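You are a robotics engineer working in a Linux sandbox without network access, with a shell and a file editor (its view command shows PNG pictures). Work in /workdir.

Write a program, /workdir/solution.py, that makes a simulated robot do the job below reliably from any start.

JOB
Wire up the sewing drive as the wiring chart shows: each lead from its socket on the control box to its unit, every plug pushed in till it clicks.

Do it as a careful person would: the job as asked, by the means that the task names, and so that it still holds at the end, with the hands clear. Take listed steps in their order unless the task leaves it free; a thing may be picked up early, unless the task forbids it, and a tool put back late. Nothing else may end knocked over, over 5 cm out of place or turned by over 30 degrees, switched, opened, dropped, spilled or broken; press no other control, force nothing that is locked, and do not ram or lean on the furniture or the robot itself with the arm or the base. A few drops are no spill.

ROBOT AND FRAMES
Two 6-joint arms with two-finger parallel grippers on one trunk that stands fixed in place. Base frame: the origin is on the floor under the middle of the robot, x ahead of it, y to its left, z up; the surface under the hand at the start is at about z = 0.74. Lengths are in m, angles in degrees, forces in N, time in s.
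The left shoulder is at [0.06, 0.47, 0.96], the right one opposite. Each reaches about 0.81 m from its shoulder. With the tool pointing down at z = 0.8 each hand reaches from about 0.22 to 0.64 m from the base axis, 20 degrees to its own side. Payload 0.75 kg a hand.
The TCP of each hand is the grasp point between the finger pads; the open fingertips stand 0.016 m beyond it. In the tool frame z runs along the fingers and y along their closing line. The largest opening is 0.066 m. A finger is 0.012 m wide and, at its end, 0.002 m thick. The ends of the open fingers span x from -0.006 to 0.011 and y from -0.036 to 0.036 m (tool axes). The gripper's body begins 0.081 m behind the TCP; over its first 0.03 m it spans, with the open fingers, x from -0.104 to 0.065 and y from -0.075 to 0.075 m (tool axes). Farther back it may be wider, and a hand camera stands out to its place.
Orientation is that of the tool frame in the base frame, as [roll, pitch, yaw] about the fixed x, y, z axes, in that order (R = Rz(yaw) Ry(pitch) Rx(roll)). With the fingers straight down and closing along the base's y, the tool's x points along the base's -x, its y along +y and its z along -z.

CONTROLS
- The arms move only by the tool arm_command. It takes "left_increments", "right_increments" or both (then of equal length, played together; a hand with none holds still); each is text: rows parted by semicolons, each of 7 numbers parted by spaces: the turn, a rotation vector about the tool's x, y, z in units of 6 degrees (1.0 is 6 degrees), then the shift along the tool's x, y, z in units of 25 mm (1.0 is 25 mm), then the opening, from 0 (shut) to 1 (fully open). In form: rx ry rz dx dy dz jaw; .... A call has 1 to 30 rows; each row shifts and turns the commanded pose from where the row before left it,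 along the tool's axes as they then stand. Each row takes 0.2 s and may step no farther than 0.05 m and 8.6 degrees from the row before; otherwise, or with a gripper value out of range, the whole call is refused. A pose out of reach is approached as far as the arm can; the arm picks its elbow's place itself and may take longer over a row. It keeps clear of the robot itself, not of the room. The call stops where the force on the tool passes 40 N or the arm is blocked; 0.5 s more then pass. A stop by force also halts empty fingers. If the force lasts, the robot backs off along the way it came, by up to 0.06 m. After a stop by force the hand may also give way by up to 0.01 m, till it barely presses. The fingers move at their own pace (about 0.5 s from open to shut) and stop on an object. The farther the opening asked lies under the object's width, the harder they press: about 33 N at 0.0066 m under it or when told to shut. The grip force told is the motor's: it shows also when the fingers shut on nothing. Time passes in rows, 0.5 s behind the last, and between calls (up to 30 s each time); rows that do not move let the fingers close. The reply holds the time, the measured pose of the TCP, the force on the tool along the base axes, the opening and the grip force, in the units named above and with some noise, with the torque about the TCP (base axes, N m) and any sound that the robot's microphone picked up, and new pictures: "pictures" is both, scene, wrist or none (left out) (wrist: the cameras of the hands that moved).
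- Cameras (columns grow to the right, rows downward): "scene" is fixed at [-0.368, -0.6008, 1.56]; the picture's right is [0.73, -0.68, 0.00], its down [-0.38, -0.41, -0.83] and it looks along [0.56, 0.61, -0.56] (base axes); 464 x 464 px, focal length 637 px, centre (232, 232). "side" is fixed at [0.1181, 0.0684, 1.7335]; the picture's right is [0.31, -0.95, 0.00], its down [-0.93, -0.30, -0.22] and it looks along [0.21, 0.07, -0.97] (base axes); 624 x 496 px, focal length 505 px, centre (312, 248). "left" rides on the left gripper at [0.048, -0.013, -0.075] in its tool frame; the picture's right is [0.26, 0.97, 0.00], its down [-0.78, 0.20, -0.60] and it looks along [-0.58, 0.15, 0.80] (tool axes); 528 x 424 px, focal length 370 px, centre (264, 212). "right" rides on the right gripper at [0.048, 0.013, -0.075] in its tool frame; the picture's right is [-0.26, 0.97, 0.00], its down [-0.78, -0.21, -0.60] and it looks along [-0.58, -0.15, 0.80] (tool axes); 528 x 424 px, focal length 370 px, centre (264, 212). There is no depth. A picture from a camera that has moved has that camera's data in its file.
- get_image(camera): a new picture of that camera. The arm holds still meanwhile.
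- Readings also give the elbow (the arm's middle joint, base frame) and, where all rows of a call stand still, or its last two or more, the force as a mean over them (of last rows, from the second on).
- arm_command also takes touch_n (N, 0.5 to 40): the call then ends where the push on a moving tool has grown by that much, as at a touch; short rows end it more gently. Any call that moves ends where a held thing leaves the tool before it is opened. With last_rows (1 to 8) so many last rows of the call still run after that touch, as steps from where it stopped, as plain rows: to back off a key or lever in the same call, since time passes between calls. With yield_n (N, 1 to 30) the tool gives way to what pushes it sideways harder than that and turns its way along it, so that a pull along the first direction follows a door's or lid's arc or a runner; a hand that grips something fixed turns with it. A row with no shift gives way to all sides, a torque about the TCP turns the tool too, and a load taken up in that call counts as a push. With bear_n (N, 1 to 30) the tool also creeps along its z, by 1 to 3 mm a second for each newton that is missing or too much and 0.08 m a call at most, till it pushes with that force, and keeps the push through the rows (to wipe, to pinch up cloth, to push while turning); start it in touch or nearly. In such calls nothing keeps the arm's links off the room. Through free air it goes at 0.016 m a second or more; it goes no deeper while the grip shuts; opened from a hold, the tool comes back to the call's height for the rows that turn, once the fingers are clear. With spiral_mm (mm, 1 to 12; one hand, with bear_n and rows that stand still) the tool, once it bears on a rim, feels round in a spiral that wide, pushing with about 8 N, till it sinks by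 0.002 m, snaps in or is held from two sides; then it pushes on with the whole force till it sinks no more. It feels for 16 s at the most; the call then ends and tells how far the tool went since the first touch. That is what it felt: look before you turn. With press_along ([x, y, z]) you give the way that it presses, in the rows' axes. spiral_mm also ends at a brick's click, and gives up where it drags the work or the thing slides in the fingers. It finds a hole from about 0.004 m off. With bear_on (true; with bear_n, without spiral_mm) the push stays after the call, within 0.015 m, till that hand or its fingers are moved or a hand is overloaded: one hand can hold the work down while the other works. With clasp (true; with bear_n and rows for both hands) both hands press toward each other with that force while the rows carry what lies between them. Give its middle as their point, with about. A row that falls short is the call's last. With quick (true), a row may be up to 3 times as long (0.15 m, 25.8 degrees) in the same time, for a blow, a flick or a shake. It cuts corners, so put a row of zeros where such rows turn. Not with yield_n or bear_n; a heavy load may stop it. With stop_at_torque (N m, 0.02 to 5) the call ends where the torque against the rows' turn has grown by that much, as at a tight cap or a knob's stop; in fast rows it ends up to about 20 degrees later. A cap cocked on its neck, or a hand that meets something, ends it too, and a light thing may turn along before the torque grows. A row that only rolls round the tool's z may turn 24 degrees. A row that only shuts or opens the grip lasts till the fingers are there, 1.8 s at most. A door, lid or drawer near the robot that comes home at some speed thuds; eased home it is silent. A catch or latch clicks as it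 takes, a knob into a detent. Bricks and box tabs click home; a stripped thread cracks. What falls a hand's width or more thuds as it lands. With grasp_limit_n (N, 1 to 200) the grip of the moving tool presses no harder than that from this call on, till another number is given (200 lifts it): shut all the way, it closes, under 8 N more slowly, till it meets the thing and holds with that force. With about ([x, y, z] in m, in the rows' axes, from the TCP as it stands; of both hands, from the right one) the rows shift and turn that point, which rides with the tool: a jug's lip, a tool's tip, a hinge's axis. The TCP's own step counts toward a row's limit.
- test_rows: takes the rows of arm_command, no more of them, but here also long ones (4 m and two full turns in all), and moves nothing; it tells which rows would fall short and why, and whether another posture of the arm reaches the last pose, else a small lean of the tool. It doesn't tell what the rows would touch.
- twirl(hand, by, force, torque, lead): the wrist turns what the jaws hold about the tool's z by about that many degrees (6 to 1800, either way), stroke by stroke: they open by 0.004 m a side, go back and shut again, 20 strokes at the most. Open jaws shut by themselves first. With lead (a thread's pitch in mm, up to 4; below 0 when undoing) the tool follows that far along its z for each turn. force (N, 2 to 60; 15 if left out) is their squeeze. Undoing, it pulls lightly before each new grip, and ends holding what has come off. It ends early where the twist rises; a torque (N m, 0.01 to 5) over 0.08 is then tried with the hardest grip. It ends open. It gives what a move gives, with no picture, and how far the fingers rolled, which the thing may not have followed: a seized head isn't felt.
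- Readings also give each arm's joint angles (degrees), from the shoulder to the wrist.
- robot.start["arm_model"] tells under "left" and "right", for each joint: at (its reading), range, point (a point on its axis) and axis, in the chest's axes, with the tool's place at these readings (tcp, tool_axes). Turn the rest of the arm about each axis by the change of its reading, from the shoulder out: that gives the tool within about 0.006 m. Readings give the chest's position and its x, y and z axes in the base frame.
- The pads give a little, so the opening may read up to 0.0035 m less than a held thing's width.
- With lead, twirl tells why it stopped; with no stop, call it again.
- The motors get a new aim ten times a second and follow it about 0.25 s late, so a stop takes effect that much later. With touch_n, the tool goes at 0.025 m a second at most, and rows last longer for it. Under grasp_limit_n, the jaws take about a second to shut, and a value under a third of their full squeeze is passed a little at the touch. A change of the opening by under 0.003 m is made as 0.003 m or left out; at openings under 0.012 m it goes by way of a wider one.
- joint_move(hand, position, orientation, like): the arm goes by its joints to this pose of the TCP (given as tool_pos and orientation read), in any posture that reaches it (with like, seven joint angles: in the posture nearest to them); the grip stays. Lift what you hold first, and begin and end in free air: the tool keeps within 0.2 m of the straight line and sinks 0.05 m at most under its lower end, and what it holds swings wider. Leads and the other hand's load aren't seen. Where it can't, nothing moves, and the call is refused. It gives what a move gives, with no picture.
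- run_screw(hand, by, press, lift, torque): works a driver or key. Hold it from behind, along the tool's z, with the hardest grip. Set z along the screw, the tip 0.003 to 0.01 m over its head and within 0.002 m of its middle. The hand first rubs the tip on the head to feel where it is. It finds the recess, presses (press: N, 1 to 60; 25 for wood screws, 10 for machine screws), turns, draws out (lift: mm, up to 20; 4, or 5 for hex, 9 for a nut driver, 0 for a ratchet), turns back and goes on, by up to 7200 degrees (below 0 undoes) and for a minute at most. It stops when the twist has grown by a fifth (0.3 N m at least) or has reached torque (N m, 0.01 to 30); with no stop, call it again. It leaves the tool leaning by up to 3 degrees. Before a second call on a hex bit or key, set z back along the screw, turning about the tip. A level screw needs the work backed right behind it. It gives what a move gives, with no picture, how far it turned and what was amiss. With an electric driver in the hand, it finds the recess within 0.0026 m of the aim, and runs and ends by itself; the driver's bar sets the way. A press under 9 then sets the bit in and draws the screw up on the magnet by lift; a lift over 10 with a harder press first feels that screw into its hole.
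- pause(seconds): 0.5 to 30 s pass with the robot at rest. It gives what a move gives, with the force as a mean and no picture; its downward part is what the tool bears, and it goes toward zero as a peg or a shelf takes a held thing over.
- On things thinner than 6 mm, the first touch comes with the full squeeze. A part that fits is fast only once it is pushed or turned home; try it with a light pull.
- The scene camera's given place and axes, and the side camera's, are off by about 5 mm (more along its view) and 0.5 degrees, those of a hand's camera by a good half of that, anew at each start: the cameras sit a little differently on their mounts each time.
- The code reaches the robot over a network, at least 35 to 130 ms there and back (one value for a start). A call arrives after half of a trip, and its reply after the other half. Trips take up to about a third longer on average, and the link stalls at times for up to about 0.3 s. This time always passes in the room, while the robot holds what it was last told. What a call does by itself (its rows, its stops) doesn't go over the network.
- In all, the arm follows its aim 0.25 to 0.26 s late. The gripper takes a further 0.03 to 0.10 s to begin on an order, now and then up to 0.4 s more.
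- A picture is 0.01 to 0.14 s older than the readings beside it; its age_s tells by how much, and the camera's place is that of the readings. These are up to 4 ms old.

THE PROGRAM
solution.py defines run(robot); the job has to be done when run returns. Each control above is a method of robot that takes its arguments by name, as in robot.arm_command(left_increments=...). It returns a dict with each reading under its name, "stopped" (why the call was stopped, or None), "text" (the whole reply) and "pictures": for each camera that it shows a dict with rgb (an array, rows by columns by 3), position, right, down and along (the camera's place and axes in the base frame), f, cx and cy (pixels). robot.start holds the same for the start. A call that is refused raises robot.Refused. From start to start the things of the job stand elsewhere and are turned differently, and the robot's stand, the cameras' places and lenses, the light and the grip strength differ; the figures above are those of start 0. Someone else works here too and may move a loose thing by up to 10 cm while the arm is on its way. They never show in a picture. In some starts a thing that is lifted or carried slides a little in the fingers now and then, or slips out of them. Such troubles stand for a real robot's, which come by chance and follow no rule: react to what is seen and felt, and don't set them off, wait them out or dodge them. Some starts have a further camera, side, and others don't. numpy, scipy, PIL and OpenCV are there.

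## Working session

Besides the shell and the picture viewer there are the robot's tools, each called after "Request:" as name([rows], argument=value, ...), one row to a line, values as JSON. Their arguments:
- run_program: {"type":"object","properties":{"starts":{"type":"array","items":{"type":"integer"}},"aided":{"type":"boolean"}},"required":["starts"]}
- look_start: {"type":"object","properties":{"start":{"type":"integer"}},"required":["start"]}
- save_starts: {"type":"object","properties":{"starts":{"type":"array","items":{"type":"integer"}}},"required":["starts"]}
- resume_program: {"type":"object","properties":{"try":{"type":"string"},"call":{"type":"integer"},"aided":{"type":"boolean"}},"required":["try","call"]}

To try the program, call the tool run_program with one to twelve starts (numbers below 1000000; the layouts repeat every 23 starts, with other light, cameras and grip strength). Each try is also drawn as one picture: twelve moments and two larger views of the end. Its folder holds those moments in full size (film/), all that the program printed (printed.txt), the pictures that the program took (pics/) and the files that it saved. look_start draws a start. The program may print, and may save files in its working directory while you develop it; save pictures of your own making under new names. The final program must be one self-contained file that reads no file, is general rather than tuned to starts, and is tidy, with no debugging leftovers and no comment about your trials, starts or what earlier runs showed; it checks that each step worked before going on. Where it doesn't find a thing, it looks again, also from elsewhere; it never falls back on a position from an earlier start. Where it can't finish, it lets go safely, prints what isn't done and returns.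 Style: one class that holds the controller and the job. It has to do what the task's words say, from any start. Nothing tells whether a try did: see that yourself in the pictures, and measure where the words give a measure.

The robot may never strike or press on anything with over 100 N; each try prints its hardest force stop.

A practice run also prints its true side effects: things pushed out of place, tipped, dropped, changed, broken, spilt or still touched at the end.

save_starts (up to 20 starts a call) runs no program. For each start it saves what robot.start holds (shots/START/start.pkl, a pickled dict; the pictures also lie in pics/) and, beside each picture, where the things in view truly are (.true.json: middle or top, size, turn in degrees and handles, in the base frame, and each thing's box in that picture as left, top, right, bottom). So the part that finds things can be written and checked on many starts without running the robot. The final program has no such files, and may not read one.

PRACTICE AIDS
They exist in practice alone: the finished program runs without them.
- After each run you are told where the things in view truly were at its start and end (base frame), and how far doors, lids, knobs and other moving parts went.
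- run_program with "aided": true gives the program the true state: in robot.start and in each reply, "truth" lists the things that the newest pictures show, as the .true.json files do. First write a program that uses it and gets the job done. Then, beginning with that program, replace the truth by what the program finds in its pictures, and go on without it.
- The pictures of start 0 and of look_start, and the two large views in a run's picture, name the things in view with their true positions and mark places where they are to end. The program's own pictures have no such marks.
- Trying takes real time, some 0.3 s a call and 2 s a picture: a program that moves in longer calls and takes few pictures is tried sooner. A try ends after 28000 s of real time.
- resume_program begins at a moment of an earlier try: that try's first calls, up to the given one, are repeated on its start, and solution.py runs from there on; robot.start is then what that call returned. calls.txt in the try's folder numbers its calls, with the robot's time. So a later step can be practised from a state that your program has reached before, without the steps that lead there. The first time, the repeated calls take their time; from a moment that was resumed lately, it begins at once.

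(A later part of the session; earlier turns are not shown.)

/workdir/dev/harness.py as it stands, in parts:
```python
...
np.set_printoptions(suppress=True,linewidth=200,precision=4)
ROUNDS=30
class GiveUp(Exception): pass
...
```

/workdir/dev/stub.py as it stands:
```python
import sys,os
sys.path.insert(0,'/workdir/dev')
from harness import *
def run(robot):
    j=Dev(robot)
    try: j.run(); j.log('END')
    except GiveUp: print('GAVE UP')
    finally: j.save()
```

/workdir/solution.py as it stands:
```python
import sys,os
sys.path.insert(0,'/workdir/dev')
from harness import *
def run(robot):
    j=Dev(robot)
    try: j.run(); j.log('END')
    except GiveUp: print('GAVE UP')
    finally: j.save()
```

View /workdir/v/a.png

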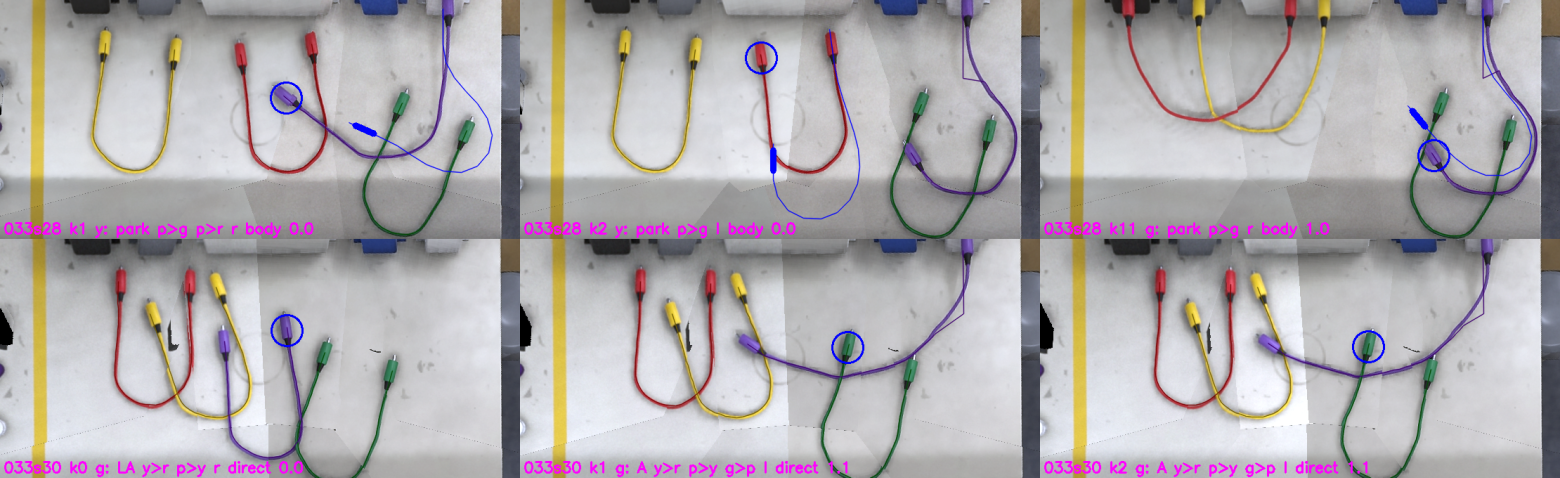

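```bash
cd /workdir/dev; python3 sumry.py 033_start28 033_start30; python3 plan.py 3 033s28:0,12,16,20,22,24,26,28,29
```

```text
033_start28 [1670] SCANT8 | [120]p>LA: r +9/18 SCANT7 | [200]p>__: r laid SCANT7 | [267]r>__: l laid SCANT7 | [335]y>C: l laid SCANT7 | [403]y>C: r +7/21 SCANT6 | [485]y>TR: l NOLINE laid SETBACK SCANT6 | [562]y>TR: l +11/21 SCANT5 | [645]r>MO: l +8/18 SCANT4 | [731]r>B: r laid SCANT4 | [806]r>B: l NOLINE laid SETBACK SCANT4 | [875]r>B: l +15/31 SCANT3 | [962]p>__: r laid SCANT3 | [1026]p>__: r laid SCANT3 | [1090]p>__: r laid SCANT3 | [1155]p>__: r laid SCANT3 | [1220]p>__: r laid SCANT3 | [1286]p>__: r laid SCANT3 | [1351]p>__: r laid SCANT3 | [1417]p>__: r laid SCANT3 | [1482]g>A: r laid SCANT3 | [1549]p>D: r +13/26 | [1619]g>A: l +8/21 
   checks ?X* ?X*
033_start30 [1453] SCANT8 | [122]p>LA: r +13/25 SCANT7 | [209]g>A: lGRIPFAIL(pic42) SETBACK SCANT7 | [267]g>A: l NO30/22 !stopped in row 2 (left hand): the force on th !snag[0.527 0.068 0.801] +14/30 SCANT6 | [383]g>__: rCORD SCANT6 | [448]p>D: r +7/19 SCANT5 | [533]g>FO: r +7/24 SCANT4 | [614]y>C: lCORDGRIPFAIL(pic102) SETBACK SCANT4 | [672]y>C: rCORD SCANT4 | [740]y>C: r +13/23 SCANT3 | [824]y>__: lGRIPFAIL(pic137) SETBACK SCANT3 | [878]y>__: lGRIPFAIL(pic148) SETBACK SCANT3 | [934]y>__: lGRIPFAIL(pic159) SETBACK SCANT3 | [987]y>__: lGRIPFAIL(pic170) SETBACK SCANT3 | [1041]y>__: lGRIPFAIL(pic181) SETBACK SCANT3 | [1094]y>__: lGRIPFAIL(pic192) SETBACK SCANT3 | [1148]r>B: l +8/16 SCANT2 | [1226]r>MO: l +8/19 | [1286]y>TR: lCORDGRIPFAIL(pic223) SETBACK | [1330]y>TR: lCORD | [1378]y>TR: l +8/22 
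   checks 8.5 8.2 8.3 10. 7.8 8.2 8.9 9.7
```

View /workdir/v/a.png

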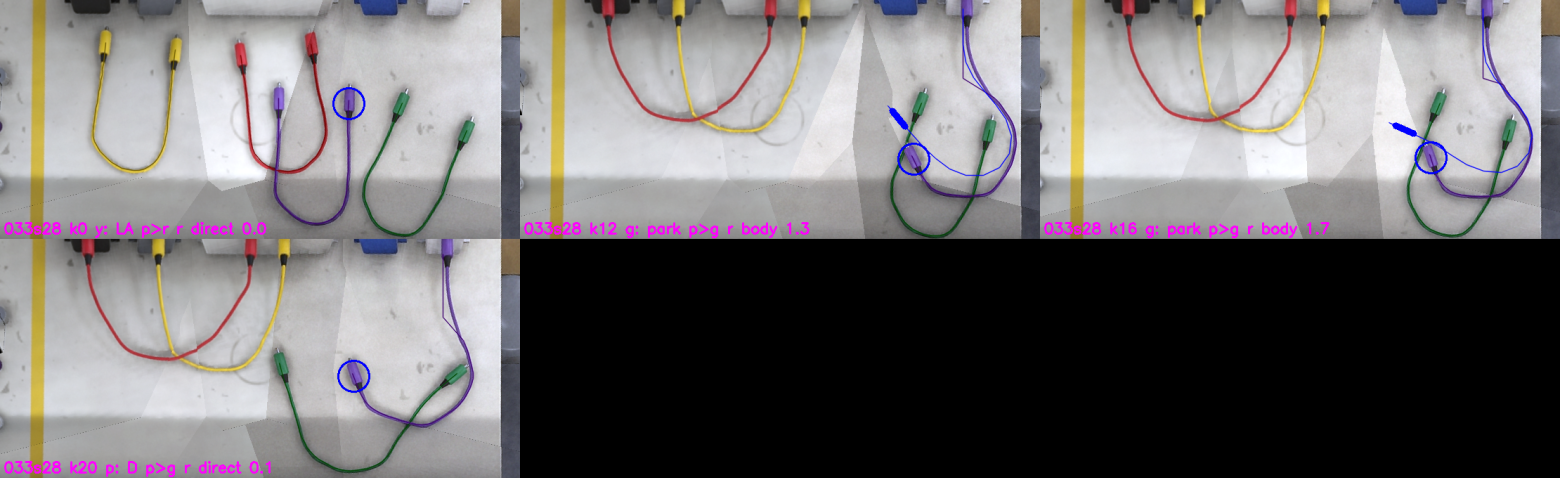

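```bash
cd /workdir/dev; sed -i 's/^ROUNDS=30/ROUNDS=45/' harness.py; cp sew.py sew_v8.py; df -h /workdir | tail -1; du -sh /workdir/runs; diff stub.py ../solution.py && echo same
```

```text
/dev/vda        252G   14G   68G  17% /
12G	/workdir/runs
same
```

Request:
run_program(starts=[28,30,26,64,51,53,45,39])

```text
start 28: the program ran to its end; ended at 1246 s after 1039 calls; force stops 0; side effects: none; picture: runs/034_start28/film.png
truly, at the start (base frame, m): red lead middle [0.338, -0.029, 0.743]; red plug middle [0.437, 0.036, 0.747], turned -81.0 degrees; red plug middle [0.452, -0.062, 0.747], turned -81.0 degrees; yellow lead middle [0.34, 0.192, 0.743]; yellow plug middle [0.453, 0.231, 0.747], turned -96.0 degrees; yellow plug middle [0.443, 0.131, 0.747], turned -96.0 degrees; green lead middle [0.249, -0.194, 0.743]; green plug middle [0.369, -0.19, 0.747], turned -113.0 degrees; green plug middle [0.33, -0.282, 0.747], turned -113.0 degrees; purple lead middle [0.266, -0.065, 0.744]; purple plug middle [0.376, -0.018, 0.747], turned -90.0 degrees; purple plug middle [0.373, -0.116, 0.747], turned -91.0 degrees; wiring chart middle [0.673, -0.106, 0.873], turned -91.0 degrees; keeper nut middle [0.404, 0.377, 0.749], turned -90.0 degrees; guide roller middle [0.254, 0.387, 0.747], turned -90.0 degrees; keeper plate middle [0.325, 0.413, 0.744], turned -90.0 degrees
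truly, at the end (base frame, m): red lead middle [0.389, 0.134, 0.763]; red plug middle [0.482, 0.249, 0.782], turned -88.0 degrees; red plug middle [0.482, 0.022, 0.782], turned -92.0 degrees; yellow lead middle [0.382, 0.07, 0.76]; yellow plug middle [0.482, 0.16, 0.782], turned -90.0 degrees; yellow plug middle [0.483, -0.021, 0.782], turned -90.0 degrees; green lead middle [0.387, -0.05, 0.767]; green plug middle [0.482, 0.062, 0.782], turned -88.0 degrees; green plug middle [0.482, -0.16, 0.783], turned -89.0 degrees; purple lead middle [0.383, -0.161, 0.76]; purple plug middle [0.483, -0.063, 0.782], turned -90.0 degrees; purple plug middle [0.482, -0.25, 0.781], turned -90.0 degrees; guide roller middle [0.254, 0.387, 0.747], turned -90.0 degrees; keeper plate middle [0.325, 0.413, 0.744], turned -90.0 degrees; guide roller middle [0.254, 0.445, 0.747], turned -90.0 degrees; black lock pin middle [0.365, 0.503, 0.771], turned -90.0 degrees

start 30: the program ran to its end; ended at 917 s after 773 calls; force stops 0; side effects: none; picture: runs/034_start30/film.png
truly, at the start (base frame, m): red lead middle [0.397, 0.163, 0.743]; red plug middle [0.506, 0.21, 0.747], turned -92.0 degrees; red plug middle [0.503, 0.109, 0.747], turned -91.0 degrees; yellow lead middle [0.378, 0.081, 0.744]; yellow plug middle [0.461, 0.163, 0.747], turned -72.0 degrees; yellow plug middle [0.498, 0.07, 0.747], turned -70.0 degrees; green lead middle [0.287, -0.097, 0.745]; green plug middle [0.403, -0.081, 0.747], turned -109.0 degrees; green plug middle [0.378, -0.174, 0.747], turned -105.0 degrees; purple lead middle [0.322, 0.003, 0.745]; purple plug middle [0.42, 0.062, 0.747], turned -84.0 degrees; purple plug middle [0.439, -0.028, 0.747], turned -82.0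 degrees; guide roller middle [0.304, 0.387, 0.747], turned -90.0 degrees; keeper nut middle [0.454, 0.377, 0.749], turned -90.0 degrees; keeper plate middle [0.375, 0.413, 0.744], turned -90.0 degrees; keeper nut middle [0.454, 0.433, 0.749], turned -90.0 degrees
truly, at the end (base frame, m): red lead middle [0.44, 0.134, 0.763]; red plug middle [0.532, 0.25, 0.782], turned -90.0 degrees; red plug middle [0.533, 0.022, 0.782], turned -92.0 degrees; yellow lead middle [0.432, 0.066, 0.762]; yellow plug middle [0.533, 0.16, 0.782], turned -89.0 degrees; yellow plug middle [0.532, -0.021, 0.782], turned -89.0 degrees; green lead middle [0.438, -0.049, 0.762]; green plug middle [0.532, 0.062, 0.782], turned -89.0 degrees; green plug middle [0.533, -0.16, 0.782], turned -90.0 degrees; purple lead middle [0.433, -0.157, 0.76]; purple plug middle [0.533, -0.064, 0.782], turned -89.0 degrees; purple plug middle [0.533, -0.25, 0.781], turned -91.0 degrees; guide roller middle [0.304, 0.387, 0.747], turned -90.0 degrees; keeper plate middle [0.375, 0.413, 0.744], turned -90.0 degrees; black lock pin middle [0.415, 0.503, 0.771], turned -90.0 degrees; keeper nut middle [0.454, 0.377, 0.749], turned -90.0 degrees

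start 26: the program ran to its end; ended at 961 s after 800 calls; force stops 0; side effects: none; picture: runs/034_start26/film.png
truly, at the start (base frame, m): red lead middle [0.272, 0.054, 0.743]; red plug middle [0.376, 0.11, 0.747], turned -86.0 degrees; red plug middle [0.383, 0.011, 0.747], turned -86.0 degrees; yellow lead middle [0.264, 0.309, 0.743]; yellow plug middle [0.381, 0.286, 0.747], turned -126.0 degrees; yellow plug middle [0.322, 0.205, 0.747], turned -126.0 degrees; green lead middle [0.265, -0.141, 0.744]; green plug middle [0.365, -0.077, 0.747], turned -83.0 degrees; green plug middle [0.379, -0.176, 0.747], turned -82.0 degrees; purple lead middle [0.269, -0.08, 0.743]; purple plug middle [0.381, -0.041, 0.747], turned -96.0 degrees; purple plug middle [0.372, -0.14, 0.747], turned -96.0 degrees; keeper nut middle [0.354, 0.377, 0.749], turned -90.0 degrees; wiring chart middle [0.622, -0.003, 0.873], turned -91.0 degrees; guide roller middle [0.204, 0.387, 0.747], turned -90.0 degrees; keeper plate middle [0.275, 0.413, 0.744], turned -90.0 degrees
truly, at the end (base frame, m): red lead middle [0.34, 0.135, 0.76]; red plug middle [0.432, 0.25, 0.782], turned -89.0 degrees; red plug middle [0.431, 0.021, 0.782], turned -91.0 degrees; yellow lead middle [0.332, 0.069, 0.76]; yellow plug middle [0.433, 0.16, 0.782], turned -89.0 degrees; yellow plug middle [0.433, -0.021, 0.782], turned -91.0 degrees; green lead middle [0.338, -0.049, 0.763]; green plug middle [0.433, 0.063, 0.782], turned -89.0 degrees; green plug middle [0.432, -0.161, 0.782], turned -88.0 degrees; purple lead middle [0.332, -0.157, 0.762]; purple plug middle [0.433, -0.063, 0.782], turned -90.0 degrees; purple plug middle [0.432, -0.25, 0.782], turned -91.0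 degrees; keeper nut middle [0.354, 0.377, 0.749], turned -90.0 degrees; keeper plate middle [0.275, 0.413, 0.744], turned -90.0 degrees; guide roller middle [0.204, 0.387, 0.747], turned -90.0 degrees; green stop pin middle [0.359, 0.503, 0.78], turned -90.0 degrees

start 64: the program ran to its end; ended at 993 s after 802 calls; force stops 0; side effects: none; picture: runs/034_start64/film.png
truly, at the start (base frame, m): red lead middle [0.301, 0.196, 0.744]; red plug middle [0.415, 0.225, 0.747], turned -101.0 degrees; red plug middle [0.398, 0.127, 0.747], turned -100.0 degrees; yellow lead middle [0.326, 0.257, 0.743]; yellow plug middle [0.443, 0.283, 0.747], turned -102.0 degrees; yellow plug middle [0.421, 0.185, 0.747], turned -103.0 degrees; green lead middle [0.263, 0.005, 0.743]; green plug middle [0.381, 0.027, 0.747], turned -104.0 degrees; green plug middle [0.356, -0.07, 0.747], turned -104.0 degrees; purple lead middle [0.337, 0.01, 0.744]; purple plug middle [0.452, 0.042, 0.747], turned -99.0 degrees; purple plug middle [0.436, -0.056, 0.747], turned -99.0 degrees; keeper nut middle [0.404, 0.477, 0.749], turned -90.0 degrees; wiring chart middle [0.676, 0.124, 0.873], turned -91.0 degrees; keeper plate middle [0.325, 0.513, 0.744], turned -90.0 degrees; arm handle middle [0.469, 0.533, 0.771], turned -90.0 degrees
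truly, at the end (base frame, m): red lead middle [0.389, 0.234, 0.764]; red plug middle [0.481, 0.349, 0.782], turned -88.0 degrees; red plug middle [0.483, 0.121, 0.782], turned -89.0 degrees; yellow lead middle [0.382, 0.169, 0.76]; yellow plug middle [0.483, 0.26, 0.782], turned -89.0 degrees; yellow plug middle [0.482, 0.079, 0.782], turned -91.0 degrees; green lead middle [0.388, 0.051, 0.765]; green plug middle [0.483, 0.162, 0.782], turned -88.0 degrees; green plug middle [0.482, -0.06, 0.782], turned -90.0 degrees; purple lead middle [0.382, -0.056, 0.764]; purple plug middle [0.482, 0.037, 0.783], turned -90.0 degrees; purple plug middle [0.482, -0.15, 0.782], turned -90.0 degrees; keeper plate middle [0.325, 0.513, 0.744], turned -90.0 degrees; keeper nut middle [0.404, 0.477, 0.749], turned -90.0 degrees; keeper nut middle [0.404, 0.533, 0.749], turned -90.0 degrees; black lock pin middle [0.365, 0.603, 0.771], turned -90.0 degrees

start 51: the program ran to its end; ended at 1392 s after 1129 calls; force stops 0; side effects: none; picture: runs/034_start51/film.png
truly, at the start (base frame, m): red lead middle [0.338, -0.029, 0.743]; red plug middle [0.437, 0.036, 0.747], turned -81.0 degrees; red plug middle [0.452, -0.062, 0.747], turned -81.0 degrees; yellow lead middle [0.34, 0.192, 0.743]; yellow plug middle [0.453, 0.231, 0.747], turned -96.0 degrees; yellow plug middle [0.443, 0.131, 0.747], turned -96.0 degrees; green lead middle [0.249, -0.194, 0.743]; green plug middle [0.369, -0.19, 0.747], turned -113.0 degrees; green plug middle [0.33, -0.282, 0.747], turned -113.0 degrees; purple lead middle [0.266, -0.065, 0.744]; purple plug middle [0.376, -0.018, 0.747], turned -90.0 degrees; purple plug middle [0.373, -0.116, 0.747], turned -91.0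 degrees; wiring chart middle [0.673, -0.106, 0.873], turned -91.0 degrees; guide roller middle [0.254, 0.387, 0.747], turned -90.0 degrees
truly, at the end (base frame, m): red lead middle [0.391, 0.134, 0.76]; red plug middle [0.483, 0.25, 0.782], turned -90.0 degrees; red plug middle [0.482, 0.021, 0.781], turned -89.0 degrees; yellow lead middle [0.382, 0.068, 0.76]; yellow plug middle [0.483, 0.16, 0.782], turned -89.0 degrees; yellow plug middle [0.483, -0.021, 0.782], turned -90.0 degrees; green lead middle [0.388, -0.049, 0.765]; green plug middle [0.483, 0.063, 0.782], turned -90.0 degrees; green plug middle [0.482, -0.16, 0.783], turned -90.0 degrees; purple lead middle [0.383, -0.161, 0.76]; purple plug middle [0.482, -0.063, 0.782], turned -90.0 degrees; purple plug middle [0.482, -0.25, 0.782], turned -90.0 degrees; guide roller middle [0.254, 0.387, 0.747], turned -90.0 degrees; keeper plate middle [0.325, 0.413, 0.744], turned -90.0 degrees; guide roller middle [0.254, 0.445, 0.747], turned -90.0 degrees; black lock pin middle [0.365, 0.503, 0.771], turned -90.0 degrees

start 53: the program ran to its end; ended at 1017 s after 799 calls; force stops 0; side effects: none; picture: runs/034_start53/film.png
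truly, at the start (base frame, m): red lead middle [0.397, 0.163, 0.743]; red plug middle [0.506, 0.21, 0.747], turned -92.0 degrees; red plug middle [0.503, 0.109, 0.747], turned -91.0 degrees; yellow lead middle [0.378, 0.081, 0.744]; yellow plug middle [0.461, 0.163, 0.747], turned -72.0 degrees; yellow plug middle [0.498, 0.07, 0.747], turned -70.0 degrees; green lead middle [0.287, -0.097, 0.745]; green plug middle [0.403, -0.081, 0.747], turned -109.0 degrees; green plug middle [0.378, -0.174, 0.747], turned -105.0 degrees; purple lead middle [0.322, 0.003, 0.745]; purple plug middle [0.42, 0.062, 0.747], turned -84.0 degrees; purple plug middle [0.439, -0.028, 0.747], turned -82.0 degrees; guide roller middle [0.304, 0.387, 0.747], turned -90.0 degrees; keeper nut middle [0.454, 0.377, 0.749], turned -90.0 degrees; keeper plate middle [0.375, 0.413, 0.744], turned -90.0 degrees; guide roller middle [0.304, 0.445, 0.747], turned -90.0 degrees
truly, at the end (base frame, m): red lead middle [0.44, 0.133, 0.762]; red plug middle [0.533, 0.249, 0.782], turned -89.0 degrees; red plug middle [0.532, 0.021, 0.781], turned -91.0 degrees; yellow lead middle [0.432, 0.067, 0.761]; yellow plug middle [0.533, 0.16, 0.782], turned -89.0 degrees; yellow plug middle [0.532, -0.021, 0.782], turned -89.0 degrees; green lead middle [0.437, -0.048, 0.761]; green plug middle [0.532, 0.062, 0.781], turned -87.0 degrees; green plug middle [0.532, -0.159, 0.782], turned -91.0 degrees; purple lead middle [0.433, -0.156, 0.76]; purple plug middle [0.532, -0.064, 0.782], turned -88.0 degrees; purple plug middle [0.532, -0.249, 0.782], turned -92.0 degrees; guide roller middle [0.304, 0.387, 0.747], turned -90.0 degrees; guide roller middle [0.304, 0.445, 0.747], turned -90.0 degrees;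 keeper plate middle [0.375, 0.413, 0.744], turned -90.0 degrees; guide roller middle [0.304, 0.503, 0.747], turned -90.0 degrees

start 45: the program ran to its end; ended at 1217 s after 995 calls; force stops 0; side effects: none; picture: runs/034_start45/film.png
truly, at the start (base frame, m): red lead middle [0.365, 0.153, 0.743]; red plug middle [0.469, 0.207, 0.747], turned -87.0 degrees; red plug middle [0.477, 0.107, 0.747], turned -87.0 degrees; yellow lead middle [0.344, 0.312, 0.743]; yellow plug middle [0.419, 0.405, 0.747], turned -63.0 degrees; yellow plug middle [0.463, 0.316, 0.747], turned -63.0 degrees; green lead middle [0.292, 0.032, 0.745]; green plug middle [0.412, 0.022, 0.748], turned -117.0 degrees; green plug middle [0.36, -0.066, 0.747], turned -122.0 degrees; purple lead middle [0.389, 0.09, 0.744]; purple plug middle [0.489, 0.153, 0.747], turned -81.0 degrees; purple plug middle [0.503, 0.063, 0.747], turned -79.0 degrees; wiring chart middle [0.722, 0.059, 0.873], turned -92.0 degrees
truly, at the end (base frame, m): red lead middle [0.441, 0.239, 0.76]; red plug middle [0.532, 0.35, 0.782], turned -89.0 degrees; red plug middle [0.533, 0.121, 0.782], turned -90.0 degrees; yellow lead middle [0.432, 0.17, 0.76]; yellow plug middle [0.532, 0.26, 0.782], turned -90.0 degrees; yellow plug middle [0.532, 0.08, 0.781], turned -92.0 degrees; green lead middle [0.437, 0.051, 0.766]; green plug middle [0.532, 0.162, 0.782], turned -88.0 degrees; green plug middle [0.531, -0.06, 0.783], turned -90.0 degrees; purple lead middle [0.433, -0.056, 0.76]; purple plug middle [0.533, 0.037, 0.782], turned -90.0 degrees; purple plug middle [0.532, -0.15, 0.781], turned -90.0 degrees; guide roller middle [0.304, 0.487, 0.747], turned -90.0 degrees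; keeper plate middle [0.375, 0.513, 0.744], turned -90.0 degrees; guide roller middle [0.304, 0.545, 0.747], turned -90.0 degrees; keeper nut middle [0.454, 0.477, 0.749], turned -90.0 degrees

start 39: the program ran to its end; ended at 826 s after 704 calls; force stops 0; side effects: none; picture: runs/034_start39/film.png
truly, at the start (base frame, m): red lead middle [0.343, 0.11, 0.743]; red plug middle [0.445, 0.171, 0.747], turned -84.0 degrees; red plug middle [0.455, 0.071, 0.747], turned -84.0 degrees; yellow lead middle [0.335, 0.285, 0.743]; yellow plug middle [0.446, 0.329, 0.747], turned -93.0 degrees; yellow plug middle [0.44, 0.229, 0.747], turned -93.0 degrees; green lead middle [0.315, -0.126, 0.743]; green plug middle [0.432, -0.149, 0.747], turned -125.0 degrees; green plug middle [0.374, -0.23, 0.747], turned -126.0 degrees; purple lead middle [0.273, -0.002, 0.743]; purple plug middle [0.391, 0.016, 0.747], turned -105.0 degrees; purple plug middle [0.365, -0.077, 0.747], turned -106.0 degrees; keeper nut middle [0.404, 0.427, 0.749], turned -90.0 degrees; guide roller middle [0.254, 0.437, 0.747], turned -90.0 degrees; wiring chart middle [0.677, 0.085, 0.873], turned -90.0 degrees; keeper plate middle [0.325, 0.463, 0.744], turned -90.0 degrees
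truly, at the end (base frame, m): red lead middle [0.39, 0.186, 0.759]; red plug middle [0.483, 0.3, 0.782], turned -89.0 degrees; red plug middle [0.483, 0.072, 0.782], turned -91.0 degrees; yellow lead middle [0.382, 0.12, 0.761]; yellow plug middle [0.481, 0.21, 0.783], turned -90.0 degrees; yellow plug middle [0.482, 0.029, 0.782], turned -91.0 degrees; green lead middle [0.388, 0.003, 0.765]; green plug middle [0.482, 0.113, 0.781], turned -89.0 degrees; green plug middle [0.483, -0.111, 0.783], turned -89.0 degrees; purple lead middle [0.382, -0.108, 0.76]; purple plug middle [0.482, -0.014, 0.782], turned -87.0 degrees; purple plug middle [0.482, -0.2, 0.782], turned -91.0 degrees; guide roller middle [0.254, 0.437, 0.747], turned -90.0 degrees; keeper plate middle [0.325, 0.463, 0.744], turned -90.0 degrees; keeper nut middle [0.404, 0.427, 0.749], turned -90.0 degrees; guide roller middle [0.254, 0.495, 0.747], turned -90.0 degrees
```

```bash
cd /workdir/dev; python3 sumry.py 034
```

```text
034_start26 [961] SCANT8 | [138]y>__: l laid SCANT8 | [200]r>MO: l +11/24 SCANT7 | [279]r>B: l +4/20 SCANT6 | [353]y>C: l laid SCANT6 | [421]y>C: r +8/19 SCANT5 | [498]y>TR: l +8/22 SCANT4 | [586]g>__: r laid SCANT4 | [650]g>__: r laid | [702]p>LA: r +8/16 | [764]p>D: r +7/25 | [826]g>A: l +8/18 | [890]g>FO: r +9/21 
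   checks 7.7 8.8 8.5 9. 9.5 8.8 9.5 9.
034_start28 [1246] SCANT8 | [121]p>LA: r +9/17 SCANT7 | [199]p>__: r laid SCANT7 | [263]r>__: l laid SCANT7 | [329]y>C: l laid SCANT7 | [400]y>TR: l +11/21 SCANT6 | [480]r>MO: l +8/17 SCANT5 | [566]r>B: l +11/24 SCANT4 | [649]y>C: r +5/22 SCANT3 | [726]p>__: r laid SCANT3 | [794]p>__: r laid SCANT3 | [858]p>__: r laid SCANT3 | [920]p>__: r laid | [967]g>A: r laid SCANT3 | [1032]p>D: r +12/27 | [1100]g>A: l +8/21 | [1167]g>FO: r +13/24 
   checks 8.7 8.3 9.5 10.5 10. 10.2 9.4 9.7
034_start30 [917] SCANT8 | [121]p>LA: r +13/23 SCANT7 | [205]g>A: l +15/22 SCANT6 | [291]g>__: rCORD SCANT6 | [353]p>D: r +9/22 SCANT5 | [438]y>C: rCORD SCANT5 | [501]g>FO: r +9/21 SCANT4 | [582]y>C: r +13/31 SCANT3 | [668]y>__: l laid | [719]r>B: l +8/18 | [784]r>MO: l +11/19 | [846]y>TR: l +8/21 
   checks 10.8 9.2 10.3 11.3 8.7 8.8 9.6 9.7
034_start39 [826] | [108]y>__: l laid | [156]r>MO: l +11/24 | [222]r>B: l +11/26 | [286]y>C: l +7/26 | [354]y>TR: l +9/19 | [427]g>__: r laid | [478]p>LA: r +8/17 SCANT3 | [555]p>D: r +9/20 | [621]g>A: l +11/25 | [693]g>FO: r laid | [752]g>FO: r +9/18 
   checks 9.6 10.2 8.8 8.4 8.3 8.8 10. 9.3
034_start45 [1217] SCANT8 | [123]g>__: lGRIPFAIL(pic31) SETBACK SCANT8 | [178]g>__: r laid SCANT8 | [240]g>__: l laid SCANT8 | [311]p>LA: l laid SCANT8 | [380]p>LA: r +9/22 SCANT7 | [462]p>D: l LOST89 laid SETBACK SCANT7 | [532]p>D: l +8/22 SCANT6 | [612]y>__: l laid SCANT6 | [675]r>MO: l +10/22 SCANT5 | [755]r>B: l NOLINE laid SETBACK SCANT5 | [823]r>B: l +6/18 SCANT4 | [901]y>C: l +11/27 SCANT3 | [988]y>TR: l +6/17 SCANT2 | [1068]g>A: l +9/20 | [1135]g>FO: r +18/27 
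   checks ?X 10.1 9.7 10.7 9.5 9.6 9.4 9.1 9.1
034_start51 [1392] SCANT8 | [138]p>LA: r +9/20 SCANT7 | [234]p>__: r laid SCANT7 | [298]r>__: l laid SCANT7 | [380]y>C: l laid SCANT7 | [448]y>C: r +7/28 SCANT6 | [531]y>TR: l +8/18 SCANT5 | [608]r>MO: l +11/19 SCANT4 | [697]r>B: lCORD SCANT4 | [759]r>B: l +8/17 SCANT3 | [840]p>__: r laid SCANT3 | [906]p>__: r laid SCANT3 | [971]p>__: r laid | [1020]g>A: r laid SCANT3 | [1086]p>D: r +7/23 | [1151]g>A: lGRIPFAIL(pic201) SETBACK | [1194]g>A: l +8/21 | [1261]g>FO: r laid | [1318]g>FO: r +9/18 
   checks 9. 9.1 9.5 9.5 11.8 11.3 9.3 9.
034_start53 [1017] SCANT8 | [128]p>LA: r +9/18 SCANT7 | [216]g>A: l +5/21 SCANT6 | [296]g>FO: rCORD SCANT6 | [361]p>D: rGRIPFAIL(pic66) SETBACK SCANT6 | [420]p>D: r +9/22 SCANT5 | [508]y>C: rCORD SCANT5 | [573]g>FO: r +13/24 SCANT4 | [664]y>C: r +16/29 SCANT3 | [757]y>__: l laid | [813]r>B: l +8/19 | [879]r>MO: l +8/23 | [941]y>TR: l +8/20 
   checks 8.6 7.9 9.5 10.2 10. 9.3 9.6 8.3
034_start64 [992] SCANT8 | [129]r>__: l laid SCANT8 | [193]r>__: l laid SCANT8 | [262]y>C: l +12/24 SCANT7 | [346]y>TR: l +8/19 SCANT6 | [423]r>MO: l +9/22 SCANT5 | [500]r>B: l +8/16 SCANT4 | [585]p>__: l laid SCANT4 | [657]p>__: r laid | [710]g>A: l +8/16 | [777]g>FO: r +9/20 | [844]p>LA: r +9/18 | [911]p>D: l +12/23 
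   checks 9.9 8.5 9.3 9.5 9.2 8. 9.6 9.6
```

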